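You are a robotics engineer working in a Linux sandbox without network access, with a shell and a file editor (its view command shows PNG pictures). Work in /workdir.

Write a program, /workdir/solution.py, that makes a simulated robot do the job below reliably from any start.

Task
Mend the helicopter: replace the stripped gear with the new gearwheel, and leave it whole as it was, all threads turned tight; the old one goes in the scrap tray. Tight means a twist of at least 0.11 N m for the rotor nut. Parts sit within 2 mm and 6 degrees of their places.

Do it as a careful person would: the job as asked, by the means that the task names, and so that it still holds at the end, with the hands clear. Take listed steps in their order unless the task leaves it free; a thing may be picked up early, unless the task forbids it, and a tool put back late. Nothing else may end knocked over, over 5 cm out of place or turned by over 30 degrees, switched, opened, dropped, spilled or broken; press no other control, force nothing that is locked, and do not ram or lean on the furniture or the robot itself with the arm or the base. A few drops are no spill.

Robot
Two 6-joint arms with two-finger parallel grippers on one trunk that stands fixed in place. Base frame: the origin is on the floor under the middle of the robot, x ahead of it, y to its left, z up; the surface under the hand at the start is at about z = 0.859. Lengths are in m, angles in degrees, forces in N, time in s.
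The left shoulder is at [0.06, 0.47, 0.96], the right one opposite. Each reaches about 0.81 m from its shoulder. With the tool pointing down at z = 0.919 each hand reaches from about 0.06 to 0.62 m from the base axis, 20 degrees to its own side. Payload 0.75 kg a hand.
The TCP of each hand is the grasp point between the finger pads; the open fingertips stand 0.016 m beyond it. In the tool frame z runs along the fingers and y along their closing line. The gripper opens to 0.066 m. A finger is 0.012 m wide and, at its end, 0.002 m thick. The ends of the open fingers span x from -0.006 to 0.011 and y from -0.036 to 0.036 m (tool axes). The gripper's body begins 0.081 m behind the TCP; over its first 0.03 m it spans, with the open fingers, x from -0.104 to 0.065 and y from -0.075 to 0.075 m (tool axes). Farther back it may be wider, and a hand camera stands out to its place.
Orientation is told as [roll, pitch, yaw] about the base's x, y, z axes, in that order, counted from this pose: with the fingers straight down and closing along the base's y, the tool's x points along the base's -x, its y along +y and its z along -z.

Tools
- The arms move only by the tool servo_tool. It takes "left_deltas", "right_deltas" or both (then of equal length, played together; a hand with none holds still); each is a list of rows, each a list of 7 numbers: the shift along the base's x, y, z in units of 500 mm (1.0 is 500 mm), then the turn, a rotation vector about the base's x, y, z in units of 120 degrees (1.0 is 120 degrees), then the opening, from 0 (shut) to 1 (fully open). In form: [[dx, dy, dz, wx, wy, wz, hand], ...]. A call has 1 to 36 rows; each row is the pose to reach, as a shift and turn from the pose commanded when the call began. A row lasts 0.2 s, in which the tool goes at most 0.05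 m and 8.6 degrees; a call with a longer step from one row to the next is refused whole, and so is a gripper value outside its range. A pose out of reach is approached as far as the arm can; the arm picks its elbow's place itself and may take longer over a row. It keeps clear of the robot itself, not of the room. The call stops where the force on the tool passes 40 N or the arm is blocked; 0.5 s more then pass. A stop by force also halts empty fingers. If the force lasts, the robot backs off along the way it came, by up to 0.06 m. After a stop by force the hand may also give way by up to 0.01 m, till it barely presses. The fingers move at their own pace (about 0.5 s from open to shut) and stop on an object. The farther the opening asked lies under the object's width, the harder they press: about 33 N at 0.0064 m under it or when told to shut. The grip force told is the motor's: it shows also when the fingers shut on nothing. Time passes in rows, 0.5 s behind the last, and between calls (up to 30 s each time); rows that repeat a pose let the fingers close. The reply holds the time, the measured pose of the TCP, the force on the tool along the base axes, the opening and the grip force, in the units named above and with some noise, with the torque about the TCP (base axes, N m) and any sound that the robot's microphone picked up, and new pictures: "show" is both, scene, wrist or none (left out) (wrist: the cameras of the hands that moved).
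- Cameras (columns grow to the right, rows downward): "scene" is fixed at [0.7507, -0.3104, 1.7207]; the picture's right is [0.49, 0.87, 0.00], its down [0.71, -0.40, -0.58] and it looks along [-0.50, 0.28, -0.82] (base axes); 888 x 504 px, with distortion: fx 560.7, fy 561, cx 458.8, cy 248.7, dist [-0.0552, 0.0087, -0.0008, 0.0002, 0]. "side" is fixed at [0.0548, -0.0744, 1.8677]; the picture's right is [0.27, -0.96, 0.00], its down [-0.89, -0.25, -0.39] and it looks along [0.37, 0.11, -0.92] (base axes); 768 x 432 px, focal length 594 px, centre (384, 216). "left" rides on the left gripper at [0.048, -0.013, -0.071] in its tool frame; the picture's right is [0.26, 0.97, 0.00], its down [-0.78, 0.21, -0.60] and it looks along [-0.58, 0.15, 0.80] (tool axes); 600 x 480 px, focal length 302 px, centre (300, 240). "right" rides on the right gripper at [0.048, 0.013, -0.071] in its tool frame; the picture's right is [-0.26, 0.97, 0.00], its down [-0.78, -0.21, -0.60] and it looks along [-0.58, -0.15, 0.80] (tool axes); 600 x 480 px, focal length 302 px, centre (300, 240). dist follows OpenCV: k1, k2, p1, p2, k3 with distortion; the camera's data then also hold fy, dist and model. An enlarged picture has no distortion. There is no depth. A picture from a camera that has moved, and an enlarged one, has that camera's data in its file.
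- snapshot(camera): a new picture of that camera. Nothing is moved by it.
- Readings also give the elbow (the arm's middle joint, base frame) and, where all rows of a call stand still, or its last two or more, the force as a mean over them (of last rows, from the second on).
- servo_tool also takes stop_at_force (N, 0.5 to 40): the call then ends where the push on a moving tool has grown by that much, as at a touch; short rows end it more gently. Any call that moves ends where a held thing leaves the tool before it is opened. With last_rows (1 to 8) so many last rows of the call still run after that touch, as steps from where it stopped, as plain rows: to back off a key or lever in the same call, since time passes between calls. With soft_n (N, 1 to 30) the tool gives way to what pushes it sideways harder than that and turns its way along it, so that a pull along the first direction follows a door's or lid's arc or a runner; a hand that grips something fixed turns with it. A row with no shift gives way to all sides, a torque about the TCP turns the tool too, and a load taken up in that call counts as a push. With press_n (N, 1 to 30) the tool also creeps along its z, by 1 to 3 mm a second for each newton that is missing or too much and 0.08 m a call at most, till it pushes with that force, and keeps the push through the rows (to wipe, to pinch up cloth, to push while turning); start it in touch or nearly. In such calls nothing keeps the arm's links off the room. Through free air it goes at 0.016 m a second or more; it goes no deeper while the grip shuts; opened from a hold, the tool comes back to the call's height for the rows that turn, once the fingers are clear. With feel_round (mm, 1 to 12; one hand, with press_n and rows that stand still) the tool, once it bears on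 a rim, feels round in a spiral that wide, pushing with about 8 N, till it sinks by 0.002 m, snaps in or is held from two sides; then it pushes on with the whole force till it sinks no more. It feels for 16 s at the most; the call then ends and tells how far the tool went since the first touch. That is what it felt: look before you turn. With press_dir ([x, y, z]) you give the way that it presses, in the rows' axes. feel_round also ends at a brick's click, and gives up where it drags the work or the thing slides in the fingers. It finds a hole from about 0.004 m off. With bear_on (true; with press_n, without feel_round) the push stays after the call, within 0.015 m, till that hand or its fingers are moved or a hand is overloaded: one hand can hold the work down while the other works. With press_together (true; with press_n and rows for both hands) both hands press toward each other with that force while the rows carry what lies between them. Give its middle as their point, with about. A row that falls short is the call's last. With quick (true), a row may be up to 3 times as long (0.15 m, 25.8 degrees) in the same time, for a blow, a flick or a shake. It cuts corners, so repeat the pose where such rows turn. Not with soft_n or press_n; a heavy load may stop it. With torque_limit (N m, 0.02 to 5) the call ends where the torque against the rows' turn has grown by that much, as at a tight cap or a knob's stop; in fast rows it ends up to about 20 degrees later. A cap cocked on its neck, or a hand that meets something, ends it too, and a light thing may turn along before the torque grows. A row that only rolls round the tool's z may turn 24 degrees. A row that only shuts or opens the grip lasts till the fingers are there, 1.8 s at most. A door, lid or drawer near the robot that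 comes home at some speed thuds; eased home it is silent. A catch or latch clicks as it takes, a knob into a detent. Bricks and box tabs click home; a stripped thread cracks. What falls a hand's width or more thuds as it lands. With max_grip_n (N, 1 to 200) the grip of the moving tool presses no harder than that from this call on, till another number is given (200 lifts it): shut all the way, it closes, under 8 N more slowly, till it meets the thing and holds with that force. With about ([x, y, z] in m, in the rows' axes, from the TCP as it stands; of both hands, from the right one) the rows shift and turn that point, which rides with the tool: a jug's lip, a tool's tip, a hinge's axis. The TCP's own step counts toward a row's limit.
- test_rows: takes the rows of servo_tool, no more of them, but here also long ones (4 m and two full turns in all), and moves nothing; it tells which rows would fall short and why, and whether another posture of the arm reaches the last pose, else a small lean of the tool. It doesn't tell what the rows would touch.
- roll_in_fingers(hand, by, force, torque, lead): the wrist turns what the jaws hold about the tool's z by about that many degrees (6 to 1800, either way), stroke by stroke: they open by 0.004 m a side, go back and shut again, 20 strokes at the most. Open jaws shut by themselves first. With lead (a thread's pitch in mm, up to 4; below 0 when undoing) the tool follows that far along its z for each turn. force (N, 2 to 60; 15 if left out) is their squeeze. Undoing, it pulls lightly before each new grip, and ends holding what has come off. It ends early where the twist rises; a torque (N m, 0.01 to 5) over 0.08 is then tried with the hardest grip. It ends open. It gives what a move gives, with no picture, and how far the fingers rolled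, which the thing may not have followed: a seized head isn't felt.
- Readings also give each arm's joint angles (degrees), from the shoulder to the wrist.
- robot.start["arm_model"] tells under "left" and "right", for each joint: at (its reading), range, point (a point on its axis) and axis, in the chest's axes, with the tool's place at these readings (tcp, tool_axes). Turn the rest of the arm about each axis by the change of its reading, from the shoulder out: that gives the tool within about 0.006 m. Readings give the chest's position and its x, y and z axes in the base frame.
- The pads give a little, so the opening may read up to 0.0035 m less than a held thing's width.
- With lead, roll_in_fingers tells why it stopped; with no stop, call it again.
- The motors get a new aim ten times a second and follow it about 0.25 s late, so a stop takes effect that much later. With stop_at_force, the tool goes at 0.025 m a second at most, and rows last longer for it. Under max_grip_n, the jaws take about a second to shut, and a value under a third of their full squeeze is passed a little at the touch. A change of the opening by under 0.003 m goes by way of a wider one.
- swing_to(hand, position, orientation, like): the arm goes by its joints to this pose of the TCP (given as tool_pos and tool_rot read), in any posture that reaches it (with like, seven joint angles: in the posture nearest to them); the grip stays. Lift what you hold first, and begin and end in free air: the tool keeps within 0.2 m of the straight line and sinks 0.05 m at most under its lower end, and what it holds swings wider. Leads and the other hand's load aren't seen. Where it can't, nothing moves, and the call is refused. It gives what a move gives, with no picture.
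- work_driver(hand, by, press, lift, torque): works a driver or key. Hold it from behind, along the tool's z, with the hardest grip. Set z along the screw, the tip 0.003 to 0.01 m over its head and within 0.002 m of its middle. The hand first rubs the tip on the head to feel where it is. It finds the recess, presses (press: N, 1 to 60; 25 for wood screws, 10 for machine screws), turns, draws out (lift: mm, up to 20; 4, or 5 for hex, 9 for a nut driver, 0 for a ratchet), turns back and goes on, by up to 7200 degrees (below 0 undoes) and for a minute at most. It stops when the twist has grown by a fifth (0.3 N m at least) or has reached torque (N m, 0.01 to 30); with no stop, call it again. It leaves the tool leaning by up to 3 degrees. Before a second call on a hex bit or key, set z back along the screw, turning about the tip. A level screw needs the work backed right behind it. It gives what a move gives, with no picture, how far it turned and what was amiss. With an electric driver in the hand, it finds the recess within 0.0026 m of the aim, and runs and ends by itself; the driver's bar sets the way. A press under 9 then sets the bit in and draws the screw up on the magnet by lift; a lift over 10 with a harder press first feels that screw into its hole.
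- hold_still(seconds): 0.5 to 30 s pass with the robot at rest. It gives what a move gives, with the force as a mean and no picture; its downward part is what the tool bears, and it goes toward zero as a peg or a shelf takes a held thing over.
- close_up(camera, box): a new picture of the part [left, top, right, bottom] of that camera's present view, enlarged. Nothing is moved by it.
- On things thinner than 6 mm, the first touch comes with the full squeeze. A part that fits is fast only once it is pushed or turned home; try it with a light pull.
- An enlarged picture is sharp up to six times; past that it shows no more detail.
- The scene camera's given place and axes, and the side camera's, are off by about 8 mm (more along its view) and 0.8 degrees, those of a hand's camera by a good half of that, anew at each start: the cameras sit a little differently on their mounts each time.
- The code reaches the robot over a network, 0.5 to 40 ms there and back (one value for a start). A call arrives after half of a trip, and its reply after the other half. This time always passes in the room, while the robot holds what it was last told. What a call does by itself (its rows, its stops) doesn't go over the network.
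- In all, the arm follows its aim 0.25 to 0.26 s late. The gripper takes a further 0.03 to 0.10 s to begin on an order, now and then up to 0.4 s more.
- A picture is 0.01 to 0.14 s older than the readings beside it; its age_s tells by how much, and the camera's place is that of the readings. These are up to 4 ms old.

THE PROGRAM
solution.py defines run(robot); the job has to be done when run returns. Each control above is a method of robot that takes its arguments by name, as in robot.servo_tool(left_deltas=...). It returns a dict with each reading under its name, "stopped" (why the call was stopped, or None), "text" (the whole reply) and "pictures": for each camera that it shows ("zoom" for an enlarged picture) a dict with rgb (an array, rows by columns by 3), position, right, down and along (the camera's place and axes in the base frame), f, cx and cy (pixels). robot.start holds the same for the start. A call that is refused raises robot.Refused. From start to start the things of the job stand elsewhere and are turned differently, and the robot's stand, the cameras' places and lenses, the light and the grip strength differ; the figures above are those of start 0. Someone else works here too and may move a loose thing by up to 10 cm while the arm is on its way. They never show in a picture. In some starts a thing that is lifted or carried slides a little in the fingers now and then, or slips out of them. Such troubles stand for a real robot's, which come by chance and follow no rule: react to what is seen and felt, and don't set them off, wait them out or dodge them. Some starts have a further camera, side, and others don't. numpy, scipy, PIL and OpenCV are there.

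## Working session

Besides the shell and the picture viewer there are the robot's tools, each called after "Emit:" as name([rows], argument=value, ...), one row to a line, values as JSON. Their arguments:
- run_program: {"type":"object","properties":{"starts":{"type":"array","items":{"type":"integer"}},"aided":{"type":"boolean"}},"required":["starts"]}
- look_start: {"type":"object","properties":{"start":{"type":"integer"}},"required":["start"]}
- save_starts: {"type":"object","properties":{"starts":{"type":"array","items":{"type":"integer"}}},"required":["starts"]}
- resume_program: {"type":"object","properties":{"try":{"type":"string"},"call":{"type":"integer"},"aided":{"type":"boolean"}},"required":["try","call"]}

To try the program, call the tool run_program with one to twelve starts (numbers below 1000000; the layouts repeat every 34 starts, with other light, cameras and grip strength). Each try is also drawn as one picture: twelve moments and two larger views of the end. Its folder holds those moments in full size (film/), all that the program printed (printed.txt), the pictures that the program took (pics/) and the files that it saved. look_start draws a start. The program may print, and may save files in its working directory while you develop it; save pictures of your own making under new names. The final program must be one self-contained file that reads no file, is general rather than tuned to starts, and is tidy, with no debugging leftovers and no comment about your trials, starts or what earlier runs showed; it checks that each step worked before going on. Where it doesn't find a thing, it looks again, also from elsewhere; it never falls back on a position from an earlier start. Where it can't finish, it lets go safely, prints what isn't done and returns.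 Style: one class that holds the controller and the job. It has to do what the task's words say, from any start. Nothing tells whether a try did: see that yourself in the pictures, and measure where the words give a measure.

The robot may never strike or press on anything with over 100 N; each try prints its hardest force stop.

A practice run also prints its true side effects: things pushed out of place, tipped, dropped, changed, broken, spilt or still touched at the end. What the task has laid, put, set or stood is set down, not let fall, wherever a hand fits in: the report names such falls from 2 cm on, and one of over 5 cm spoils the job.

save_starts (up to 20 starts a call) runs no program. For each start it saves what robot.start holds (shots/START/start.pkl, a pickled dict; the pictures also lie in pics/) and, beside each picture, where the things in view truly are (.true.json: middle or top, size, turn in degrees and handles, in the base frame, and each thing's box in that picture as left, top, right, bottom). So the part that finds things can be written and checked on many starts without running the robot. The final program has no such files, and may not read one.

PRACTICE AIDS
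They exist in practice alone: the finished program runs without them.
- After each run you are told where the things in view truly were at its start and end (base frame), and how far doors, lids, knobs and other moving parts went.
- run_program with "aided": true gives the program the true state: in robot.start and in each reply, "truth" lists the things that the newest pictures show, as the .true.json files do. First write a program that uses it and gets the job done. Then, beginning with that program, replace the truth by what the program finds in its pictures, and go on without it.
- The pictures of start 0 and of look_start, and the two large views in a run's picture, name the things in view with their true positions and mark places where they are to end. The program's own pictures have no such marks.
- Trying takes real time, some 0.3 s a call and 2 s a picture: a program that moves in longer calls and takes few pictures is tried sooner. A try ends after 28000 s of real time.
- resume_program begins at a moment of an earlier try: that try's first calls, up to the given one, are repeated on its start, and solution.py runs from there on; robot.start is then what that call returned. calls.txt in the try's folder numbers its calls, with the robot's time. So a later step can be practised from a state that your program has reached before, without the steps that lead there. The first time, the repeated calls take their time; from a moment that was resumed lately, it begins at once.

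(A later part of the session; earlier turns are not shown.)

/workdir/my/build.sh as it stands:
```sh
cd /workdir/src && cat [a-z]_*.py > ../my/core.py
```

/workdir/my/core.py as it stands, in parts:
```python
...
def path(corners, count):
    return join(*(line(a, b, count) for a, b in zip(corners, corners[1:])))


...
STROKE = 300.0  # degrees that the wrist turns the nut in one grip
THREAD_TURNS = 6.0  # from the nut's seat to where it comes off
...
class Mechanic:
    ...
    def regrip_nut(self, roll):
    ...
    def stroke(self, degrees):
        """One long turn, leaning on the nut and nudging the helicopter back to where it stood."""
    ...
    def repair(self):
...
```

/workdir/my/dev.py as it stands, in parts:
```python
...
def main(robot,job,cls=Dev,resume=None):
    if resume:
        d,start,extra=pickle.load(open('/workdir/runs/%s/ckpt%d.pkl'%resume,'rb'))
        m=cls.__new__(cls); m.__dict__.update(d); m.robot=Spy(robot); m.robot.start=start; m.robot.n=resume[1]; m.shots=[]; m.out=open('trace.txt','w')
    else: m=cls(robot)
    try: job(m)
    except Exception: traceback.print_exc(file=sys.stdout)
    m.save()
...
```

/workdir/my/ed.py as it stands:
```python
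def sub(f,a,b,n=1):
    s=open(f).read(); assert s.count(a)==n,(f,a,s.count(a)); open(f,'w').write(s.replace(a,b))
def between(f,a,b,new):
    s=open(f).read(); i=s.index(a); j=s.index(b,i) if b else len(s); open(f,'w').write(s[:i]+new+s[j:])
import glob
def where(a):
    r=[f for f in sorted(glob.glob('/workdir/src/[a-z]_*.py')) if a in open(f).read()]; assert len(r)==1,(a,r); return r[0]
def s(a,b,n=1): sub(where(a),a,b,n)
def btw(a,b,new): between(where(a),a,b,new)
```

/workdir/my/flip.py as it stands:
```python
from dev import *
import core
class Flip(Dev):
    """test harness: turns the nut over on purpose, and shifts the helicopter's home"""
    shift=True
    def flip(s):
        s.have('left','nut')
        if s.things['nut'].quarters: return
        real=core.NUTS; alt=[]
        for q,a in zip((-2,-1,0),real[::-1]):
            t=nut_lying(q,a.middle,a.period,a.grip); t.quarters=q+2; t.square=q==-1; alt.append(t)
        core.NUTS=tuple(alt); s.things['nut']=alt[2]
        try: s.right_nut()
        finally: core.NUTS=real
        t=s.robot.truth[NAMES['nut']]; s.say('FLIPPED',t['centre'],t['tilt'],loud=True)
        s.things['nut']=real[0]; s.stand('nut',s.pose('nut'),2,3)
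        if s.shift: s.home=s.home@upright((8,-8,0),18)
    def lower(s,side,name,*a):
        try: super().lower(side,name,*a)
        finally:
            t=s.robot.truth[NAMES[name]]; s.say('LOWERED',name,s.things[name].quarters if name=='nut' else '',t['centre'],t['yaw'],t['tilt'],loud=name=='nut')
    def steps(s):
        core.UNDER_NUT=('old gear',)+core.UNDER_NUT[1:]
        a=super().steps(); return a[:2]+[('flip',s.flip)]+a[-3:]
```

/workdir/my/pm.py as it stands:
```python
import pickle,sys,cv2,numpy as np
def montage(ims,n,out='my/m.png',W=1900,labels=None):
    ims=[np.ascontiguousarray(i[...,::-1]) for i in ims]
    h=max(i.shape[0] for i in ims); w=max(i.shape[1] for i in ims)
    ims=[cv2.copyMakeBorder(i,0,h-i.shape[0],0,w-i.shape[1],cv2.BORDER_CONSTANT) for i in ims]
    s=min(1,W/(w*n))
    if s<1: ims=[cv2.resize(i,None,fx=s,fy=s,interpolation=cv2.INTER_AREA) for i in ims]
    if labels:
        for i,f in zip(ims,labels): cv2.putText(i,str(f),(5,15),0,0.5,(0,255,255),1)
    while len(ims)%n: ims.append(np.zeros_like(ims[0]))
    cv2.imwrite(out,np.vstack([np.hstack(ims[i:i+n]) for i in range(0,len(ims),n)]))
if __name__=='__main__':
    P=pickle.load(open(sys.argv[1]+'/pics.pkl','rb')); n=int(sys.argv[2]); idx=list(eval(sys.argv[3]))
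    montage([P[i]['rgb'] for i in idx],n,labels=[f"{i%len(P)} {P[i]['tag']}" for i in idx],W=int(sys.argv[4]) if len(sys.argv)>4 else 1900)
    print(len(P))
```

```bash
cd /workdir; grep -n "roll \|STOPPED\|nut height\|shut\|MISHAP" runs/048_start278/trace.txt | head -28 | cut -c1-230; grep -n "roll \|STOPPED\|nut height\|shut\|MISHAP" runs/048_start275/trace.txt | sed -n 16,28p | cut -c1-230; cat my/ends.py
```

```text
15:41   shut tip [  2.57  -0.1  137.42] yaw 173.5 tilt 0.1 F [-5.0, 3.6, -0.1] Tz -0.11 w 24.4 g 31.0 
16:45   roll 300 turns 0.83 [-139.0, -88.0, -88.0, -88.0] tip [  0.49  -4.84 137.28] yaw 113.0 tilt 0.4 F [0.2, -2.1, 7.4] Tz -0.12 w 23.1 g 31.0 
17:50   roll -300 turns 0.83 [-139.0, -88.0, -88.0, -88.0] tip [  1.69  -2.61 138.1 ] yaw 173.4 tilt 0.3 F [-1.7, 0.9, -1.2] Tz 0.11 w 36.3 g 0.1 
21:54   shut tip [  2.18  -0.17 137.86] yaw 173.0 tilt 0.2 F [0.0, 0.3, 0.9] Tz 0.0 w 24.9 g 31.0 
22:58   roll 300 turns 1.67 [161.0, -88.0, -88.0, -88.0] tip [  0.84  -2.15 138.36] yaw 112.5 tilt 0.2 F [-0.1, 1.0, 9.1] Tz -0.09 w 24.9 g 30.8 
23:63   roll -300 turns 1.67 [161.0, -88.0, -88.0, -88.0] tip [  2.76  -1.16 139.01] yaw 173.4 tilt 0.3 F [-1.3, 0.1, -0.2] Tz 0.12 w 35.7 g 0.0 
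27:66   shut tip [  2.6  -1.  139.2] yaw 173.3 tilt 0.4 F [0.5, 1.2, 0.4] Tz 0.0 w 23.9 g 30.7 
28:70   roll 300 turns 2.50 [90.0, -89.0, -89.0, -89.0] tip [  0.45  -3.85 138.92] yaw 112.9 tilt 0.5 F [-2.5, 1.1, 6.8] Tz -0.07 w 22.9 g 30.7 
29:75   roll -300 turns 2.50 [90.0, -89.0, -89.0, -89.0] tip [  3.4   -2.31 139.75] yaw 173.0 tilt 0.6 F [1.1, 0.1, 0.6] Tz 0.13 w 35.9 g 0.0 
33:82   shut tip [  3.    -0.01 137.78] yaw 173.0 tilt 0.3 F [0.0, 0.2, -0.4] Tz -0.01 w 24.7 g 31.0 
34:86   roll 300 turns 3.33 [32.0, -89.0, -89.0, -89.0] tip [  1.43  -2.38 137.77] yaw 112.6 tilt 0.3 F [-2.0, 1.7, 6.2] Tz -0.14 w 24.3 g 31.0 
35:91   roll -300 turns 3.33 [42.0, -88.0, -88.0, -88.0] tip [  2.67   0.11 138.1 ] yaw 173.2 tilt 0.2 F [-4.1, 3.4, -2.0] Tz 0.09 w 36.3 g 0.1 
39:94   shut tip [  2.86  -1.16 138.4 ] yaw 173.2 tilt 0.3 F [1.0, -0.1, 0.2] Tz 0.01 w 24.9 g 31.0 
40:98   roll 300 turns 4.17 [-18.0, -88.0, -88.0, -88.0] tip [  1.33  -2.83 138.71] yaw 112.8 tilt 0.3 F [0.0, -0.5, 11.1] Tz -0.14 w 24.7 g 30.8 
41:103   roll -300 turns 4.17 [-18.0, -88.0, -88.0, -88.0] tip [  3.99  -1.26 139.16] yaw 173.1 tilt 0.5 F [2.6, -2.7, 1.2] Tz 0.1 w 35.8 g 0.1 
45:106   shut tip [  3.9   -0.89 138.86] yaw 173.1 tilt 0.6 F [1.7, -2.8, 1.6] Tz 0.01 w 23.1 g 31.3 
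46:110   roll 300 turns 5.00 [-90.0, -88.0, -88.0, -88.0] tip [  1.21  -5.41 138.97] yaw 112.7 tilt 0.7 F [-3.8, 3.6, 5.6] Tz -0.12 w 23.2 g 30.4 
47:115   roll -300 turns 5.00 [-90.0, -89.0, -89.0, -89.0] tip [  3.01  -3.51 139.74] yaw 173.1 tilt 0.8 F [0.0, -0.6, -0.7] Tz 0.11 w 36.1 g 0.0 
51:121   shut tip [  1.95   0.09 140.14] yaw 172.9 tilt 0.3 F [-3.8, 3.1, 0.3] Tz -0.03 w 24.5 g 31.2 
52:125   roll 300 turns 5.83 [-148.0, -89.0, -89.0, -89.0] tip [  0.25  -2.11 140.36] yaw 112.5 tilt 0.2 F [-0.3, 1.0, 7.6] Tz -0.1 w 24.4 g 31.2 
53:130   roll -300 turns 5.83 [-148.0, -89.0, -89.0, -89.0] tip [  1.3   0.8 141. ] yaw 173.1 tilt 0.3 F [-3.1, 2.8, -2.7] Tz 0.1 w 36.8 g 0.0 
57:135   shut tip [  2.56  -0.34 140.17] yaw 173.1 tilt 0.6 F [2.7, -3.1, 1.9] Tz -0.01 w 25.2 g 31.0 
58:139 STOPPED stopped in row 7 (left hand): the torque grew by the amount asked; the commanded pose is n
59:140 MISHAP undo_nut  the left arm stopped: stopped in row 7 (left hand): the torque grew by the amount asked; the commanded pose is now the measured one
66:153   shut tip [  2.33  -1.75 139.25] yaw 173.1 tilt 0.2 F [-3.7, 2.4, -0.4] Tz 0.01 w 24.6 g 31.9 
68:155   nut height 137.3
71:158   nut height 145.2
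84:176   shut tip [  0.17   1.08 114.07] yaw -69.7 tilt 0.2 F [-1.9, 1.3, 0.2] Tz -0.01 w 16.9 g 21.6 
46:105   shut tip [  3.32  -1.67 137.72] yaw 168.7 tilt 0.4 F [-1.3, 0.0, -0.4] Tz 0.04 w 23.3 g 33.0 
48:110   roll 300 turns 5.00 [-93.0, -85.0, -85.0, -85.0] tip [  0.57  -5.57 138.13] yaw 108.4 tilt 0.5 F [-6.2, 5.7, 3.8] Tz -0.08 w 23.2 g 33.3 
49:115   roll -300 turns 5.00 [-93.0, -85.0, -85.0, -85.0] tip [  2.27  -3.06 136.72] yaw 168.6 tilt 0.4 F [-4.1, 3.9, -3.5] Tz 0.07 w 36.1 g 0.1 
53:118   shut tip [  2.78  -1.89 136.99] yaw 168.6 tilt 0.6 F [1.2, -0.6, 0.0] Tz 0.03 w 24.3 g 33.3 
54:122   roll 300 turns 5.83 [-144.0, -85.0, -85.0, -85.0] tip [ -0.25  -5.72 137.32] yaw 108.1 tilt 0.7 F [3.2, -2.5, 9.5] Tz -0.11 w 23.2 g 32.8 
55:127   roll -300 turns 5.83 [-144.0, -85.0, -85.0, -85.0] tip [  1.8   -4.66 137.09] yaw 168.3 tilt 1.0 F [6.1, -5.7, 2.3] Tz 0.08 w 36.2 g 0.1 
59:134   shut tip [  2.09  -0.24 139.91] yaw 168.2 tilt 0.1 F [-0.1, 0.3, -0.4] Tz -0.02 w 24.7 g 33.5 
60:138   roll 300 turns 6.67 [156.0, -84.0, -84.0, -85.0] tip [  0.12  -1.68 139.8 ] yaw 107.8 tilt 0.2 F [3.1, -2.6, 10.4] Tz -0.11 w 24.7 g 32.8 
62:141   nut height 137.7
65:144   nut height 144.8
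78:162   shut tip [  1.12   0.01 116.05] yaw -83.2 tilt 0.5 F [7.9, -7.6, 4.0] Tz -0.01 w 17.0 g 23.2 
94:185   shut tip [-0.06  0.04 87.14] yaw -83.3 tilt 0.3 F [-0.5, 1.1, 0.4] Tz 0.02 w 32.8 g 22.6 
106:211   shut tip [120.25 532.9    7.9 ] yaw -83.7 tilt 38.0 F [1.7, 0.4, -0.8] Tz 0.0 w 33.5 g 7.3 
import cv2,glob,sys
from pm import montage
ims=[];labs=[]
for d in sorted(sum((glob.glob('/workdir/runs/%s_start*'%r) for r in sys.argv[1:]),[])):
    f=sorted(glob.glob(d+'/pics/*_zoom.png'),key=lambda f:int(f.split('/')[-1].split('_')[0]))[-1]
    ims.append(cv2.imread(f)[...,::-1]); labs.append(d.split('start')[1])
montage(ims,4,out='/workdir/my/m.png',labels=labs)
```

Emit:
run_program(starts=[276,278,275], aided=true)

```text
start 276: the program ran to its end; ended at 689 s after 328 calls; force stops 0; side effects: none; picture: runs/049_start276/film.png
truly, at the start (base frame, m): gearwheel middle [0.36, 0.47, 0.876], turned 41.0 degrees; bearing bridge middle [0.448, 0.27, 0.945], turned -90.0 degrees; swashplate middle [0.448, 0.27, 0.961], turned -90.0 degrees; rotor head middle [0.448, 0.27, 0.985], turned -90.0 degrees; rotor nut middle [0.448, 0.27, 1.006], turned -90.0 degrees; stripped gear middle [0.448, 0.27, 0.928], turned -90.0 degrees; scrap tray top [0.413, -0.115, 0.872], turned -90.0 degrees; model helicopter middle [0.448, 0.192, 0.938], turned -90.0 degrees
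truly, at the end (base frame, m): gearwheel middle [0.36, 0.47, 0.876], turned 41.0 degrees; bearing bridge middle [0.45, 0.27, 0.945], turned -90.0 degrees; swashplate middle [0.45, 0.27, 0.961], turned 30.0 degrees; rotor head middle [0.451, 0.614, 0.883], turned 89.0 degrees; rotor nut middle [0.515, 0.525, 0.874], turned 24.0 degrees; stripped gear middle [0.45, 0.27, 0.928], turned -90.0 degrees; scrap tray top [0.413, -0.115, 0.872], turned -90.0 degrees; model helicopter middle [0.45, 0.193, 0.938], turned -90.0 degrees; nut driver middle [0.605, 0.42, 0.877], turned 180.0 degrees; white battery plug middle [0.607, 0.71, 0.872], turned 179.0 degrees; blue battery plus lead middle [0.653, 0.587, 0.872]
truly, parts that move: pitch stick turns from 0 (shut) to 27 (open) degrees: -0 at the start, -0 to -0 on the way, -0 at the end; tape measure hook slides from 0 (shut) to 50 (open) mm: -0 at the start, -0 to -0 on the way, -0 at the end; temperature dial turns from 0 (shut) to 240 (open) degrees: 0 at the start, 0 to 0 on the way, 0 at the end; throttle stick turns from -27 (shut) to 27 (open) degrees: -27 at the start, -27 to -27 on the way, -27 at the end; transmitter power switch turns from -12 (shut) to 12 (open) degrees: -12 at the start, -12 to -12 on the way, -12 at the end; roll gimbal turns from 0 (shut) to 25 (open) degrees: 0 at the start, 0 to 0 on the way, 0 at the end
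227 ROLLED [0.353, 0.244, 0.877] -113.0 180
285 ROLLED [0.353, 0.265, 0.877] 158.0 0
Trying again: the swashplate lay upside down.
325 END [0.45, 0.27, 0.961] 30.0 0
The helicopter is mended.

start 278: the program ran to its end; ended at 871 s after 402 calls; force stops 0; side effects: none; picture: runs/049_start278/film.png
truly, at the start (base frame, m): gearwheel middle [0.282, 0.431, 0.876], turned 80.0 degrees; bearing bridge middle [0.398, 0.22, 0.945], turned -90.0 degrees; swashplate middle [0.398, 0.22, 0.961], turned -90.0 degrees; rotor head middle [0.398, 0.22, 0.985], turned -90.0 degrees; rotor nut middle [0.398, 0.22, 1.006], turned -90.0 degrees; stripped gear middle [0.398, 0.22, 0.928], turned -90.0 degrees; scrap tray top [0.363, -0.165, 0.872], turned -90.0 degrees; model helicopter middle [0.398, 0.142, 0.938], turned -90.0 degrees; nut driver middle [0.555, 0.37, 0.877], turned 180.0 degrees; flight battery middle [0.615, 0.441, 0.883], turned 91.0 degrees; blue battery plus lead middle [0.603, 0.537, 0.872]; blue battery minus lead middle [0.611, 0.537, 0.872]; white battery plug middle [0.557, 0.66, 0.872], turned 179.0 degrees; blue battery plug middle [0.61, 0.61, 0.872], turned 1.0 degrees; speed controller board middle [0.59, 0.24, 0.882], turned -90.0 degrees; scrap tray middle [0.363, -0.165, 0.881], turned -90.0 degrees
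truly, at the end (base frame, m): gearwheel middle [0.282, 0.431, 0.876], turned 80.0 degrees; bearing bridge middle [0.399, 0.221, 0.945], turned -83.0 degrees; swashplate middle [0.399, 0.221, 0.961], turned 36.0 degrees; rotor head middle [0.401, 0.587, 0.883], turned 96.0 degrees; rotor nut middle [0.49, 0.413, 0.874], turned -16.0 degrees; stripped gear middle [0.399, 0.221, 0.928], turned -83.0 degrees; scrap tray top [0.363, -0.165, 0.872], turned -90.0 degrees; white battery plug middle [0.557, 0.66, 0.872], turned 179.0 degrees; white battery minus lead middle [0.559, 0.733, 0.872]; blue battery plus lead middle [0.603, 0.537, 0.872]; white battery plus lead middle [0.566, 0.733, 0.872]; nut driver middle [0.555, 0.37, 0.877], turned 180.0 degrees; blue battery plug middle [0.61, 0.61, 0.872], turned 1.0 degrees; blue battery minus lead middle [0.611, 0.537, 0.872]; flight battery middle [0.615, 0.441, 0.883], turned 91.0 degrees; model helicopter middle [0.408, 0.143, 0.938], turned -83.0 degrees
truly, parts that move: throttle stick turns from -27 (shut) to 27 (open) degrees: -27 at the start, -27 to -27 on the way, -27 at the end; pitch stick turns from 0 (shut) to 27 (open) degrees: -0 at the start, -0 to -0 on the way, -0 at the end; tape measure hook slides from 0 (shut) to 50 (open) mm: -0 at the start, -0 to -0 on the way, -0 at the end; temperature dial turns from 0 (shut) to 240 (open) degrees: 0 at the start, 0 to 0 on the way, 0 at the end; roll gimbal turns from 0 (shut) to 25 (open) degrees: 0 at the start, 0 to 0 on the way, 0 at the end; transmitter power switch turns from -12 (shut) to 12 (open) degrees: -12 at the start, -12 to -12 on the way, -12 at the end
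166 SLIP rotor head g 22.0 height 145 on mast [ 0. -1.] moved (tool x,y) [-4. 10.] ([0.398, 0.221, 0.985], 0)
Trying again: the rotor head slipped out of the fingers.
244 ROLLED [0.469, 0.713, 0.881] 72.0 174
295 ROLLED [0.479, 0.694, 0.877] 27.0 180
Trying again: the fingers missed the swashplate.
355 ROLLED [0.469, 0.726, 0.877] -17.0 0
Trying again: the swashplate lay upside down.
400 END [0.399, 0.221, 0.961] 36.0 0
The helicopter is mended.

start 275: the program ran to its end; ended at 750 s after 367 calls; force stops 0; side effects: none; picture: runs/049_start275/film.png
truly, at the start (base frame, m): gearwheel middle [0.318, 0.236, 0.876], turned 133.0 degrees; bearing bridge middle [0.448, 0.12, 0.945], turned -90.0 degrees; swashplate middle [0.448, 0.12, 0.961], turned -90.0 degrees; rotor head middle [0.448, 0.12, 0.985], turned -90.0 degrees; rotor nut middle [0.448, 0.12, 1.006], turned -90.0 degrees; stripped gear middle [0.448, 0.12, 0.928], turned -90.0 degrees; scrap tray top [0.413, -0.265, 0.872], turned -90.0 degrees; model helicopter middle [0.448, 0.042, 0.938], turned -90.0 degrees; scrap tray middle [0.413, -0.265, 0.881], turned -90.0 degrees; nut driver middle [0.605, 0.27, 0.877], turned 180.0 degrees; speed controller board middle [0.64, 0.14, 0.882], turned -90.0 degrees
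truly, at the end (base frame, m): gearwheel middle [0.318, 0.236, 0.876], turned 133.0 degrees; bearing bridge middle [0.444, 0.119, 0.945], turned -87.0 degrees; swashplate middle [0.444, 0.119, 0.961], turned 33.0 degrees; rotor head middle [0.445, 0.467, 0.883], turned -87.0 degrees; rotor nut middle [0.533, 0.349, 0.874], turned 15.0 degrees; stripped gear middle [0.444, 0.119, 0.928], turned -87.0 degrees; scrap tray top [0.413, -0.265, 0.872], turned -90.0 degrees; white battery plug middle [0.607, 0.56, 0.872], turned 179.0 degrees; white battery minus lead middle [0.609, 0.633, 0.872]; white battery plus lead middle [0.616, 0.633, 0.872]; scrap tray middle [0.413, -0.265, 0.881], turned -90.0 degrees
truly, parts that move: pitch stick turns from 0 (shut) to 27 (open) degrees: -0 at the start, -0 to -0 on the way, -0 at the end; roll gimbal turns from 0 (shut) to 25 (open) degrees: 0 at the start, 0 to 0 on the way, 0 at the end; tape measure hook slides from 0 (shut) to 50 (open) mm: -0 at the start, -0 to -0 on the way, -0 at the end; rear left motor turns from 0 (shut) to 360 (open) degrees: -0 at the start, -0 to -0 on the way, -0 at the end; temperature dial turns from 0 (shut) to 240 (open) degrees: 0 at the start, 0 to 0 on the way, 0 at the end; throttle stick turns from -27 (shut) to 27 (open) degrees: -27 at the start, -27 to -27 on the way, -27 at the end; transmitter power switch turns from -12 (shut) to 12 (open) degrees: -12 at the start, -12 to -12 on the way, -12 at the end; soldering station switch turns from -12 (shut) to 12 (open) degrees: -12 at the start, -12 to -12 on the way, -12 at the end
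231 ROLLED [0.526, 0.564, 0.877] 70.0 180
266 ROLLED [0.537, 0.609, 0.877] 33.0 180
Trying again: the swashplate does not lie as it did.
316 ROLLED [0.527, 0.566, 0.877] -20.0 0
Trying again: the swashplate lay upside down.
364 END [0.444, 0.119, 0.961] 33.0 0
The helicopter is mended.
```

```bash
cd /workdir; for d in runs/049_start278 runs/049_start275; do echo == $d; n=$(grep -n "STEP mount" $d/trace.txt | head -1 | cut -d: -f1); tail -n +$n $d/trace.txt | head -52 | cut -c1-190; done
```

```text
== runs/049_start278
244 STEP mount swashplate t=463
248   see#47 swashplate in None True [0.21, 0.4, 0.45, 0.21, 0.17, 0.37, 0.41, 0.19] [456.6 717.5 867. ] h 41.0 t 0.0 [0.469, 0.713, 0.881] 72.0 174
250   see#48 swashplate in None True [0.53] [456.8 717.4 866.8] h 41.2 t 0.0 [0.469, 0.713, 0.881] 72.0 174
250 grip ('left', 'swashplate', False) (-90, 0)
253   see#49 swashplate in None True [0.55] [456.5 717.9 866.9] h 41.9 t 0.0 [0.469, 0.713, 0.881] 72.0 174
255   see#50 swashplate in None True [0.62] [455.7 718.4 867.1] h 42.9 t 0.0 [0.469, 0.713, 0.881] 72.0 174
257   settle 1 [ 1.  -0.2 -0.4]
259   shut tip [127.06 482.09   3.02] yaw -46.7 tilt 0.2 F [3.4, 0.9, -0.9] Tz 0.05 w 31.0 g 8.5 
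260   push miss [-0.4 -0.6 -0.1] foot [125.6 482.7   6.4] h 36.3 tip [126.49 481.5   10.91] yaw -46.6 tilt 0.4 F [0.6, -0.6, -5.2] Tz 0.05 w 31.0 g 8.0 
261   push miss [-0.1  0.3  0.4] foot [125.9 483.5  30.4] h 36.0 tip [126.86 482.32  34.95] yaw -46.9 tilt 0.5 F [0.5, 0.3, -4.2] Tz 0.08 w 31.0 g 8.3 
263   see#51 swashplate in left True [0.47, 0.62] [ 4.1  0.3 20.2] h -83.3 t 179.0 [0.471, 0.716, 0.91] 66.0 180
264 spot ('left', 'swashplate') [130. 488.] 7
267   see#53 swashplate in left True [0.55] [ 4.2  0.3 20.1] h -83.5 t 179.3 [0.472, 0.72, 0.892] 36.0 179
268   push miss [ 0.8 -0.1  2.1] foot [130.4 488.   -1.5] h -0.0 tip [130.26 486.67   2.61] yaw -76.8 tilt 0.7 F [-0.2, -1.0, 6.1] Tz 0.04 w 31.0 g 8.5 
272   see#54 swashplate in None True [0.55] [460.2 724.5 868. ] h 6.6 t 0.0 [0.475, 0.721, 0.877] 36.0 180
275   see#55 swashplate in None True [0.51] [460.3 724.6 867.9] h 8.7 t 0.0 [0.475, 0.721, 0.877] 36.0 180
277   see#56 swashplate in None True [0.64] [460.2 724.6 868. ] h 7.0 t 0.0 [0.475, 0.721, 0.877] 36.0 180
278   settle 0 [-0.8 -0.1 -1.2]
280   shut tip [129.43 488.26   6.3 ] yaw -82.7 tilt 37.8 F [-4.2, -0.2, 0.1] Tz -0.03 w 31.3 g 8.4 
283   push miss [-0.4  0.9  0.1] tip [130.32 476.74  29.33] yaw -83.8 tilt 41.5 F [-7.8, -9.4, -0.6] Tz -0.04 w 31.3 g 8.1 
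284   push miss [ 2.3 -2.4  3.7] tip [132.65 486.06  13.45] yaw -83.5 tilt 41.7 F [-5.8, -7.7, 3.1] Tz -0.02 w 31.2 g 7.4 
289   push miss [-0.2  1.  -0.5] tip [130.41 492.58  14.75] yaw -82.6 tilt 37.7 F [1.1, 0.4, 3.0] Tz -0.05 w 38.0 g 0.1 
292   settle 3 [-0.4  0.6 -0.6]
294   shut tip [129.96 491.59  11.87] yaw -82.5 tilt 37.9 F [-3.5, -0.9, -1.8] Tz 0.0 w 0.0 g 1.2 
295 ROLLED [0.479, 0.694, 0.877] 27.0 180
295 MISHAP mount swashplate the fingers missed the swashplate
300   see#58 swashplate in None True [0.05, 0.52] [464.3 697.2 867.4] h -1.5 t 0.0 [0.478, 0.694, 0.877] 28.0 180
302   see#59 swashplate in None True [0.53] [464.8 697.2 867. ] h -1.4 t 0.0 [0.478, 0.694, 0.877] 28.0 180
302 grip ('left', 'swashplate', False) (-90, 0)
305   see#60 swashplate in None True [0.55] [464.8 697.4 866.9] h -1.6 t 0.0 [0.478, 0.694, 0.877] 28.0 180
307   see#61 swashplate in None True [0.56] [464.2 697.3 867.2] h -1.6 t 0.0 [0.478, 0.694, 0.877] 28.0 180
308   settle 0 [0.2 0.4 0.9]
310   shut tip [131.8  461.5    4.21] yaw -91.4 tilt 0.3 F [-1.8, -0.5, -0.2] Tz 0.02 w 31.1 g 4.7 
311   push miss [1.1 0.6 2. ] foot [133.1 461.6   8.5] h -8.3 tip [133.08 462.08  14.22] yaw -91.4 tilt 0.8 F [4.2, 3.1, -2.7] Tz -0.03 w 31.1 g 4.6 
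312   push miss [-1.1 -0.3  0.3] foot [130.6 460.8  30.3] h -8.4 tip [130.64 461.34  36.04] yaw -91.5 tilt 0.3 F [1.0, 1.4, -4.0] Tz -0.02 w 31.1 g 5.1 
314   see#62 swashplate in left True [0.46, 0.64] [ 2.1  0.2 21.6] h -84.0 t 179.6 [0.478, 0.693, 0.909] 22.0 180
315 spot ('left', 'swashplate') [130. 488.] 7
318   see#64 swashplate in left True [0.53] [ 2.2  0.2 21.3] h -84.0 t 179.2 [0.475, 0.72, 0.89] 36.0 180
319   push miss [-0.3 -0.8  1.9] foot [129.3 487.3  -1.8] h 0.1 tip [128.94 487.95   3.51] yaw -77.2 tilt 0.8 F [0.6, 0.3, 6.0] Tz 0.02 w 31.1 g 4.7 
323   see#65 swashplate in None True [0.52] [457.6 722.6 868. ] h 6.3 t 0.0 [0.472, 0.719, 0.877] 35.0 180
326   see#66 swashplate in None True [0.52] [457.7 722.8 868. ] h 6.3 t 0.0 [0.472, 0.719, 0.877] 35.0 180
328   see#67 swashplate in None True [0.64] [457.6 722.9 868.1] h 6.3 t 0.0 [0.472, 0.719, 0.877] 35.0 180
329   settle 0 [ 0.5 -0.6 -1.4]
331   shut tip [128.12 486.06   6.62] yaw -83.6 tilt 38.0 F [-1.6, -0.1, 0.6] Tz -0.07 w 31.0 g 6.4 
334   push miss [ 0.  -0.2  1.3] tip [127.94 474.17  30.54] yaw -84.3 tilt 41.5 F [-8.4, -8.7, 0.9] Tz -0.03 w 31.0 g 6.3 
335   push miss [ 1.6 -2.4  3.5] tip [129.4  484.57  13.36] yaw -84.4 tilt 42.0 F [-8.9, -9.7, 3.5] Tz -0.01 w 31.0 g 5.7 
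340   push miss [-0.2 -0.8 -0.2] tip [127.7  489.32  14.98] yaw -83.3 tilt 37.6 F [0.3, 0.4, 2.4] Tz -0.05 w 38.2 g 0.0 
345   settle 5 [-0.7  0.4  0.1]
347   shut tip [127.4  490.51  12.93] yaw -83.6 tilt 37.9 F [-0.7, 1.0, -0.1] Tz -0.1 w 31.2 g 7.7 
350   push miss [-0.9  0.6 -0.5] tip [127.11 491.04  28.8 ] yaw -84.0 tilt 41.6 F [-8.8, -10.1, -0.2] Tz -0.08 w 31.2 g 8.0 
351   push miss [-1.6  0.3 -0.2] tip [126.44 490.65   4.59] yaw -84.0 tilt 41.9 F [-1.3, -2.5, 3.6] Tz 0.02 w 31.2 g 8.3 
355 ROLLED [0.469, 0.726, 0.877] -17.0 0
== runs/049_start275
231 STEP mount swashplate t=437
234   see#45 swashplate in None True [0.2, 0.41, 0.45, 0.21, 0.18, 0.38, 0.42, 0.24] [522.3 570.  865.8] h 36.2 t 0.0 [0.526, 0.564, 0.877] 70.0 180
236   see#46 swashplate in None True [0.52] [522.5 569.6 865.8] h 38.9 t 0.0 [0.526, 0.564, 0.877] 70.0 180
236 grip ('left', 'swashplate', False) (-90, 0)
239   see#47 swashplate in None True [0.56] [522.1 569.7 865.9] h 40.4 t 0.0 [0.526, 0.564, 0.877] 70.0 180
241   see#48 swashplate in None True [0.61] [521.9 569.7 866.5] h 41.0 t 0.0 [0.526, 0.564, 0.877] 70.0 180
245   settle 3 [-0.2 -0.7  0.5]
247   shut tip [109.2  439.     3.89] yaw -48.6 tilt 0.2 F [1.1, -0.3, 0.1] Tz -0.02 w 32.0 g 7.2 
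248   push miss [0.6 0.2 1.5] foot [109.6 439.4   8.1] h 36.7 tip [109.81 439.14  13.4 ] yaw -48.7 tilt 0.2 F [1.0, -0.8, -4.0] Tz 0.03 w 32.0 g 7.3 
249   push miss [0.2 0.3 1.3] foot [109.2 439.5  31.3] h 36.7 tip [109.44 439.22  36.53] yaw -48.7 tilt 0.2 F [-0.4, -0.2, -4.2] Tz -0.04 w 32.0 g 6.4 
251   see#49 swashplate in left True [0.66] [ 3.3  0.1 20.9] h -89.7 t 179.9 [0.526, 0.564, 0.91] 70.0 180
252 spot ('left', 'swashplate') [109. 432.] 4
255   see#51 swashplate in left True [0.59] [ 3.5  0.2 20.7] h -90.0 t 179.8 [0.526, 0.556, 0.892] 33.0 179
256   push miss [ 0.3 -1.   1.7] foot [109.6 431.1  -1.1] h -0.3 tip [109.42 430.65   3.56] yaw -86.0 tilt 0.3 F [-0.3, -1.0, 5.6] Tz 0.05 w 32.0 g 6.7 
260   see#52 swashplate in None True [0.62] [521.5 560.4 867.8] h 3.3 t 0.0 [0.525, 0.555, 0.877] 33.0 180
263   see#53 swashplate in None True [0.53] [521.6 560.4 867.8] h 3.3 t 0.0 [0.525, 0.555, 0.877] 33.0 180
265   see#54 swashplate in None True [0.02, 0.06, 0.58] [532.4 613.1 868.3] h 3.4 t 0.7 [0.537, 0.609, 0.877] 33.0 180
266 ROLLED [0.537, 0.609, 0.877] 33.0 180
266 MISHAP mount swashplate the swashplate does not lie as it did
266 grip ('left', 'swashplate', False) (-90, 0)
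269   see#56 swashplate in None True [0.55] [532.  613.3 867.9] h 3.4 t 0.5 [0.537, 0.609, 0.877] 33.0 180
271   see#57 swashplate in None True [0.58] [532.4 613.6 867.8] h 3.5 t 0.6 [0.537, 0.609, 0.877] 33.0 180
272   settle 0 [-0.1 -0.8 -1.1]
274   shut tip [122.92 482.03   3.57] yaw -86.6 tilt 0.2 F [2.3, 0.0, -0.1] Tz 0.01 w 32.4 g 4.1 
275   push miss [0.2 0.5 2.3] foot [123.2 483.4  10.3] h -0.8 tip [123.21 482.52  13.87] yaw -86.6 tilt 0.0 F [1.2, 0.4, -4.5] Tz -0.01 w 32.4 g 3.7 
276   push miss [-0.3  0.   0.9] foot [122.7 483.   30.9] h -0.8 tip [122.64 482.11  34.49] yaw -86.6 tilt 0.1 F [-0.4, 0.2, -4.0] Tz -0.04 w 32.4 g 4.1 
278   see#58 swashplate in left True [0.56] [ 3.8  0.1 19.5] h -89.7 t 179.2 [0.537, 0.609, 0.909] 32.0 180
279 spot ('left', 'swashplate') [109. 432.] 4
282   see#60 swashplate in left True [0.6] [ 3.8  0.1 19.5] h -89.8 t 179.5 [0.526, 0.557, 0.89] 33.0 180
283   push miss [0.5 0.  2.4] foot [109.7 432.3  -0.4] h -0.1 tip [109.61 431.49   3.02] yaw -85.6 tilt 0.5 F [-0.9, -0.7, 5.3] Tz 0.08 w 32.4 g 4.0 
287   see#61 swashplate in None True [0.57] [522.3 562.7 868. ] h 3.0 t 0.0 [0.527, 0.558, 0.877] 32.0 180
290   see#62 swashplate in None True [0.55] [522.4 562.6 867.9] h 2.8 t 0.0 [0.527, 0.558, 0.877] 32.0 180
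292   see#63 swashplate in None True [0.62] [522.5 562.5 868. ] h 3.5 t 0.0 [0.527, 0.558, 0.877] 32.0 180
293   settle 0 [ 0.1 -0.3  0.1]
295   shut tip [109.15 432.46   8.84] yaw -86.5 tilt 38.0 F [-3.9, 0.2, 0.0] Tz -0.04 w 31.8 g 8.3 
298   push miss [-0.   0.5  0.6] tip [109.56 420.26  30.66] yaw -86.9 tilt 41.5 F [-8.1, -4.0, 0.8] Tz 0.05 w 31.8 g 8.7 
299   push miss [ 1.5 -3.1  3.3] tip [110.99 429.42  13.92] yaw -87.4 tilt 42.2 F [-8.6, -6.5, 2.6] Tz 0.11 w 30.9 g 5.7 
304   push miss [-1.7  1.4 -1. ] tip [108.1  437.19  15.08] yaw -86.4 tilt 37.8 F [-3.4, 1.6, 0.9] Tz -0.11 w 37.2 g 0.0 
306   settle 2 [-0.3  0.8 -0.9]
308   shut tip [109.11 436.45  12.98] yaw -86.5 tilt 37.8 F [-3.6, -1.0, 0.3] Tz -0.07 w 31.2 g 6.4 
311   push miss [-0.2 -0.4  0.4] tip [109.55 435.35  30.52] yaw -87.1 tilt 41.7 F [-9.4, -4.6, -0.2] Tz 0.15 w 31.2 g 7.1 
312   push miss [0.3 0.2 1. ] tip [110.16 435.97   6.64] yaw -86.9 tilt 41.6 F [0.5, 0.6, 3.3] Tz 0.0 w 31.2 g 6.9 
316 ROLLED [0.527, 0.566, 0.877] -20.0 0
316 MISHAP mount swashplate the swashplate lay upside down
319   see#65 swashplate in None True [0.45, 0.46, 0.5] [521.6 570.6 867.9] h -48.1 t 0.0 [0.527, 0.566, 0.877] -20.0 0
321   see#66 swashplate in None True [0.5] [521.3 570.9 867.7] h -48.8 t 0.0 [0.527, 0.566, 0.877] -20.0 0
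321 grip ('left', 'swashplate', False) (-90, 0)
324   see#67 swashplate in None True [0.52] [521.6 570.7 867.4] h -48.7 t 0.0 [0.527, 0.566, 0.877] -20.0 0
326   see#68 swashplate in None True [0.51] [523.  570.9 867.6] h -49.1 t 0.0 [0.527, 0.566, 0.877] -20.0 0
328   settle 1 [-0.3  0.3  0.1]
330   shut tip [111.79 440.94   3.74] yaw -139.0 tilt 0.2 F [2.5, 0.0, -0.5] Tz 0.05 w 32.2 g 5.9 
331   push miss [ 0.4 -0.3  1.1] foot [111.6 440.2   8.9] h -53.4 tip [112.14 440.58  12.85] yaw -139.0 tilt 0.2 F [-0.1, 0.7, -4.6] Tz 0.04 w 32.2 g 5.6 
```

```bash
cd /workdir/my; cat > e9.py <<'E'
from ed import *
s("""                self.regrip_nut(-STROKE / 2)
            self.stroke(STROKE)
""","""                self.regrip_nut(-STROKE / 2)
            self.stroke(np.clip(360 * (THREAD_TURNS + 0.2 - self.nut_turns), 90, STROKE))
""")
s('''"""Turn the nut until it comes off; the hand keeps it."""''','''"""Turn the nut until it comes off, and little farther, lest it cock on the mast; the hand keeps it."""''')
E
python3 e9.py; cd ..; bash my/build.sh; cp solution.py my/swash_harness.py; cat > solution.py <<'E'
import sys; sys.path.insert(0,'/workdir/my')
from flip import *
class T(Flip):
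    shift=False
    def steps(s): return super().steps()[:4]
def run(robot): main(robot,lambda m:m.repair(),T)
E
awk 'length>120' my/core.py
```

```text
(no output)
```

Emit:
run_program(starts=[276,278,240,251], aided=true)

```text
start 276: the program ran to its end; ended at 497 s after 278 calls; force stops 0; side effects: none; picture: runs/050_start276/film.png
truly, at the start (base frame, m): gearwheel middle [0.36, 0.47, 0.876], turned 41.0 degrees; bearing bridge middle [0.448, 0.27, 0.945], turned -90.0 degrees; swashplate middle [0.448, 0.27, 0.961], turned -90.0 degrees; rotor head middle [0.448, 0.27, 0.985], turned -90.0 degrees; rotor nut middle [0.448, 0.27, 1.006], turned -90.0 degrees; stripped gear middle [0.448, 0.27, 0.928], turned -90.0 degrees; scrap tray top [0.413, -0.115, 0.872], turned -90.0 degrees; model helicopter middle [0.448, 0.192, 0.938], turned -90.0 degrees
truly, at the end (base frame, m): gearwheel middle [0.36, 0.47, 0.876], turned 41.0 degrees; bearing bridge middle [0.446, 0.268, 0.945], turned -89.0 degrees; swashplate middle [0.446, 0.268, 0.961], turned -89.0 degrees; rotor head middle [0.446, 0.268, 0.985], turned -89.0 degrees; rotor nut middle [0.446, 0.268, 1.012], turned -128.0 degrees; stripped gear middle [0.446, 0.268, 0.928], turned -90.0 degrees; scrap tray top [0.413, -0.115, 0.872], turned -90.0 degrees; model helicopter middle [0.447, 0.19, 0.938], turned -89.0 degrees; nut driver middle [0.605, 0.42, 0.877], turned 180.0 degrees; white battery plug middle [0.607, 0.71, 0.872], turned 179.0 degrees; blue battery plus lead middle [0.653, 0.587, 0.872]
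truly, parts that move: pitch stick turns from 0 (shut) to 27 (open) degrees: -0 at the start, -0 to -0 on the way, -0 at the end; tape measure hook slides from 0 (shut) to 50 (open) mm: -0 at the start, -0 to -0 on the way, -0 at the end; temperature dial turns from 0 (shut) to 240 (open) degrees: 0 at the start, 0 to 0 on the way, 0 at the end; throttle stick turns from -27 (shut) to 27 (open) degrees: -27 at the start, -27 to -27 on the way, -27 at the end
153 LOWERED nut 2 [0.47, 0.597, 0.874] 71.0 0
170 LOWERED nut 1 [0.47, 0.597, 0.88] 91.0 90
186 LOWERED nut 0 [0.47, 0.596, 0.874] 112.0 180
186 FLIPPED [0.47, 0.596, 0.874] 180
207 LOWERED nut 2 [0.467, 0.594, 0.874] 112.0 180
223 LOWERED nut 1 [0.467, 0.595, 0.88] 89.0 90
241 LOWERED nut 0 [0.47, 0.594, 0.874] 67.0 0
The helicopter is mended.

start 278: the program ran to its end; ended at 490 s after 273 calls; force stops 0; side effects: none; picture: runs/050_start278/film.png
truly, at the start (base frame, m): gearwheel middle [0.282, 0.431, 0.876], turned 80.0 degrees; bearing bridge middle [0.398, 0.22, 0.945], turned -90.0 degrees; swashplate middle [0.398, 0.22, 0.961], turned -90.0 degrees; rotor head middle [0.398, 0.22, 0.985], turned -90.0 degrees; rotor nut middle [0.398, 0.22, 1.006], turned -90.0 degrees; stripped gear middle [0.398, 0.22, 0.928], turned -90.0 degrees; scrap tray top [0.363, -0.165, 0.872], turned -90.0 degrees; model helicopter middle [0.398, 0.142, 0.938], turned -90.0 degrees; nut driver middle [0.555, 0.37, 0.877], turned 180.0 degrees; flight battery middle [0.615, 0.441, 0.883], turned 91.0 degrees; blue battery plus lead middle [0.603, 0.537, 0.872]; blue battery minus lead middle [0.611, 0.537, 0.872]; white battery plug middle [0.557, 0.66, 0.872], turned 179.0 degrees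; blue battery plug middle [0.61, 0.61, 0.872], turned 1.0 degrees; speed controller board middle [0.59, 0.24, 0.882], turned -90.0 degrees; scrap tray middle [0.363, -0.165, 0.881], turned -90.0 degrees
truly, at the end (base frame, m): gearwheel middle [0.282, 0.431, 0.876], turned 80.0 degrees; bearing bridge middle [0.392, 0.223, 0.945], turned -93.0 degrees; swashplate middle [0.392, 0.223, 0.961], turned -93.0 degrees; rotor head middle [0.392, 0.223, 0.985], turned -93.0 degrees; rotor nut middle [0.393, 0.223, 1.012], turned -119.0 degrees; stripped gear middle [0.393, 0.223, 0.928], turned -93.0 degrees; scrap tray top [0.363, -0.165, 0.872], turned -90.0 degrees; white battery plug middle [0.557, 0.66, 0.872], turned 179.0 degrees; white battery minus lead middle [0.559, 0.733, 0.872]; blue battery plus lead middle [0.603, 0.537, 0.872]; white battery plus lead middle [0.566, 0.733, 0.872]; nut driver middle [0.555, 0.37, 0.877], turned 180.0 degrees; blue battery plug middle [0.61, 0.61, 0.872], turned 1.0 degrees; blue battery minus lead middle [0.611, 0.537, 0.872]; model helicopter middle [0.389, 0.145, 0.938], turned -93.0 degrees; flight battery middle [0.615, 0.441, 0.883], turned 91.0 degrees
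truly, parts that move: throttle stick turns from -27 (shut) to 27 (open) degrees: -27 at the start, -27 to -27 on the way, -27 at the end; pitch stick turns from 0 (shut) to 27 (open) degrees: -0 at the start, -0 to -0 on the way, -0 at the end; tape measure hook slides from 0 (shut) to 50 (open) mm: -0 at the start, -0 to -0 on the way, -0 at the end; temperature dial turns from 0 (shut) to 240 (open) degrees: 0 at the start, 0 to 0 on the way, 0 at the end
146 LOWERED nut 2 [0.427, 0.526, 0.874] 57.0 0
162 LOWERED nut 1 [0.427, 0.521, 0.88] 87.0 90
180 LOWERED nut 0 [0.431, 0.521, 0.874] 110.0 180
180 FLIPPED [0.431, 0.521, 0.874] 180
202 LOWERED nut 2 [0.425, 0.523, 0.874] 115.0 180
219 LOWERED nut 1 [0.425, 0.52, 0.88] 87.0 90
235 LOWERED nut 0 [0.428, 0.522, 0.874] 65.0 0
The helicopter is mended.

start 240: the program ran to its end; ended at 528 s after 298 calls; force stops 0; side effects: none; picture: runs/050_start240/film.png
truly, at the start (base frame, m): gearwheel middle [0.278, 0.238, 0.876], turned 63.0 degrees; bearing bridge middle [0.398, 0.07, 0.945], turned -90.0 degrees; swashplate middle [0.398, 0.07, 0.961], turned -90.0 degrees; rotor head middle [0.398, 0.07, 0.985], turned -90.0 degrees; rotor nut middle [0.398, 0.07, 1.006], turned -90.0 degrees; stripped gear middle [0.398, 0.07, 0.928], turned -90.0 degrees; scrap tray top [0.363, -0.315, 0.872], turned -90.0 degrees; model helicopter middle [0.398, -0.008, 0.938], turned -90.0 degrees; nut driver middle [0.555, 0.22, 0.877], turned 180.0 degrees; brass wool ball middle [0.57, -0.09, 0.888], turned -90.0 degrees; scrap tray middle [0.363, -0.315, 0.881], turned -90.0 degrees; speed controller board middle [0.59, 0.09, 0.882], turned -90.0 degrees; flight battery middle [0.615, 0.291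, 0.883], turned 91.0 degrees; soldering iron stand middle [0.635, -0.09, 0.889], turned -90.0 degrees; solder reel middle [0.65, -0.005, 0.88], turned -90.0 degrees; soldering iron middle [0.649, -0.09, 0.907], turned -90.0 degrees
truly, at the end (base frame, m): gearwheel middle [0.278, 0.238, 0.876], turned 63.0 degrees; bearing bridge middle [0.393, 0.067, 0.945], turned -89.0 degrees; swashplate middle [0.393, 0.067, 0.961], turned -89.0 degrees; rotor head middle [0.393, 0.067, 0.985], turned -89.0 degrees; rotor nut middle [0.393, 0.067, 1.012], turned -112.0 degrees; stripped gear middle [0.394, 0.067, 0.928], turned -89.0 degrees; scrap tray top [0.363, -0.315, 0.872], turned -90.0 degrees; white battery minus lead middle [0.559, 0.583, 0.872]; white battery plug middle [0.557, 0.509, 0.872], turned 179.0 degrees; white battery plus lead middle [0.566, 0.583, 0.872]; scrap tray middle [0.363, -0.315, 0.881], turned -90.0 degrees; orange battery plug middle [0.631, 0.55, 0.872], turned -178.0 degrees; blue battery plug middle [0.61, 0.46, 0.872], turned 1.0 degrees
truly, parts that move: pitch stick turns from 0 (shut) to 27 (open) degrees: -0 at the start, -0 to -0 on the way, -0 at the end; roll gimbal turns from 0 (shut) to 25 (open) degrees: 0 at the start, 0 to 0 on the way, 0 at the end; tape measure hook slides from 0 (shut) to 50 (open) mm: -0 at the start, -0 to -0 on the way, -0 at the end; drone battery socket turns from 0 (shut) to 25 (open) degrees: -0 at the start, -0 to -0 on the way, -0 at the end; rear left motor turns from 0 (shut) to 360 (open) degrees: -0 at the start, -0 to -0 on the way, -0 at the end; temperature dial turns from 0 (shut) to 240 (open) degrees: 0 at the start, 0 to 0 on the way, 0 at the end; throttle stick turns from -27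 (shut) to 27 (open) degrees: -27 at the start, -27 to -27 on the way, -27 at the end
171 LOWERED nut 2 [0.427, 0.361, 0.874] 71.0 0
187 LOWERED nut 1 [0.427, 0.358, 0.88] 92.0 90
203 LOWERED nut 0 [0.428, 0.357, 0.874] 115.0 180
203 FLIPPED [0.428, 0.357, 0.874] 180
224 LOWERED nut 2 [0.424, 0.359, 0.875] 115.0 179
242 LOWERED nut 1 [0.42, 0.357, 0.88] 91.0 90
259 LOWERED nut 0 [0.425, 0.36, 0.874] 69.0 0
The helicopter is mended.

start 251: the program ran to its end; ended at 525 s after 292 calls; force stops 0; side effects: none; picture: runs/050_start251/film.png
truly, at the start (base frame, m): gearwheel middle [0.302, 0.259, 0.876], turned 5.0 degrees; bearing bridge middle [0.398, 0.07, 0.945], turned -90.0 degrees; swashplate middle [0.398, 0.07, 0.961], turned -90.0 degrees; rotor head middle [0.398, 0.07, 0.985], turned -90.0 degrees; rotor nut middle [0.398, 0.07, 1.006], turned -90.0 degrees; stripped gear middle [0.398, 0.07, 0.928], turned -90.0 degrees; scrap tray top [0.363, -0.315, 0.872], turned -90.0 degrees; model helicopter middle [0.398, -0.008, 0.938], turned -90.0 degrees; nut driver middle [0.555, 0.22, 0.877], turned 180.0 degrees; scrap tray middle [0.363, -0.315, 0.881], turned -90.0 degrees; brass wool ball middle [0.57, -0.09, 0.888], turned -90.0 degrees; speed controller board middle [0.59, 0.09, 0.882], turned -90.0 degrees; flight battery middle [0.615, 0.291, 0.883], turned 91.0 degrees; soldering iron stand middle [0.635, -0.09, 0.889], turned -90.0 degrees
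truly, at the end (base frame, m): gearwheel middle [0.302, 0.259, 0.876], turned 5.0 degrees; bearing bridge middle [0.396, 0.076, 0.945], turned -90.0 degrees; swashplate middle [0.396, 0.075, 0.961], turned -90.0 degrees; rotor head middle [0.396, 0.075, 0.985], turned -90.0 degrees; rotor nut middle [0.396, 0.076, 1.012], turned -132.0 degrees; stripped gear middle [0.396, 0.076, 0.928], turned -90.0 degrees; scrap tray top [0.363, -0.315, 0.872], turned -90.0 degrees; white battery minus lead middle [0.559, 0.583, 0.872]; white battery plug middle [0.557, 0.51, 0.872], turned 179.0 degrees; white battery plus lead middle [0.566, 0.583, 0.872]; scrap tray middle [0.363, -0.315, 0.881], turned -90.0 degrees; flight battery middle [0.558, 0.679, 0.883], turned -91.0 degrees; blue battery plug middle [0.61, 0.46, 0.872], turned 1.0 degrees; orange battery plug middle [0.631, 0.55, 0.872], turned -178.0 degrees; orange battery minus lead middle [0.629, 0.623, 0.872]; tape measure middle [0.504, 0.854, 0.881], turned -114.0 degrees
truly, parts that move: pitch stick turns from 0 (shut) to 27 (open) degrees: -0 at the start, -0 to -0 on the way, -0 at the end; roll gimbal turns from 0 (shut) to 25 (open) degrees: 0 at the start, 0 to 0 on the way, 0 at the end; tape measure hook slides from 0 (shut) to 50 (open) mm: -0 at the start, -0 to -0 on the way, -0 at the end; rear left motor turns from 0 (shut) to 360 (open) degrees: -0 at the start, -0 to -0 on the way, -0 at the end; temperature dial turns from 0 (shut) to 240 (open) degrees: 0 at the start, 0 to 0 on the way, 0 at the end; throttle stick turns from -27 (shut) to 27 (open) degrees: -27 at the start, -27 to -27 on the way, -27 at the end
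156 LOWERED nut 2 [0.416, 0.368, 0.874] 66.0 0
173 LOWERED nut 1 [0.416, 0.369, 0.88] 91.0 90
189 LOWERED nut 0 [0.419, 0.368, 0.874] 113.0 180
189 FLIPPED [0.419, 0.368, 0.874] 180
210 LOWERED nut 2 [0.416, 0.37, 0.874] 114.0 180
227 LOWERED nut 1 [0.413, 0.369, 0.88] 90.0 90
246 LOWERED nut 0 [0.416, 0.372, 0.874] 69.0 0
The helicopter is mended.
```

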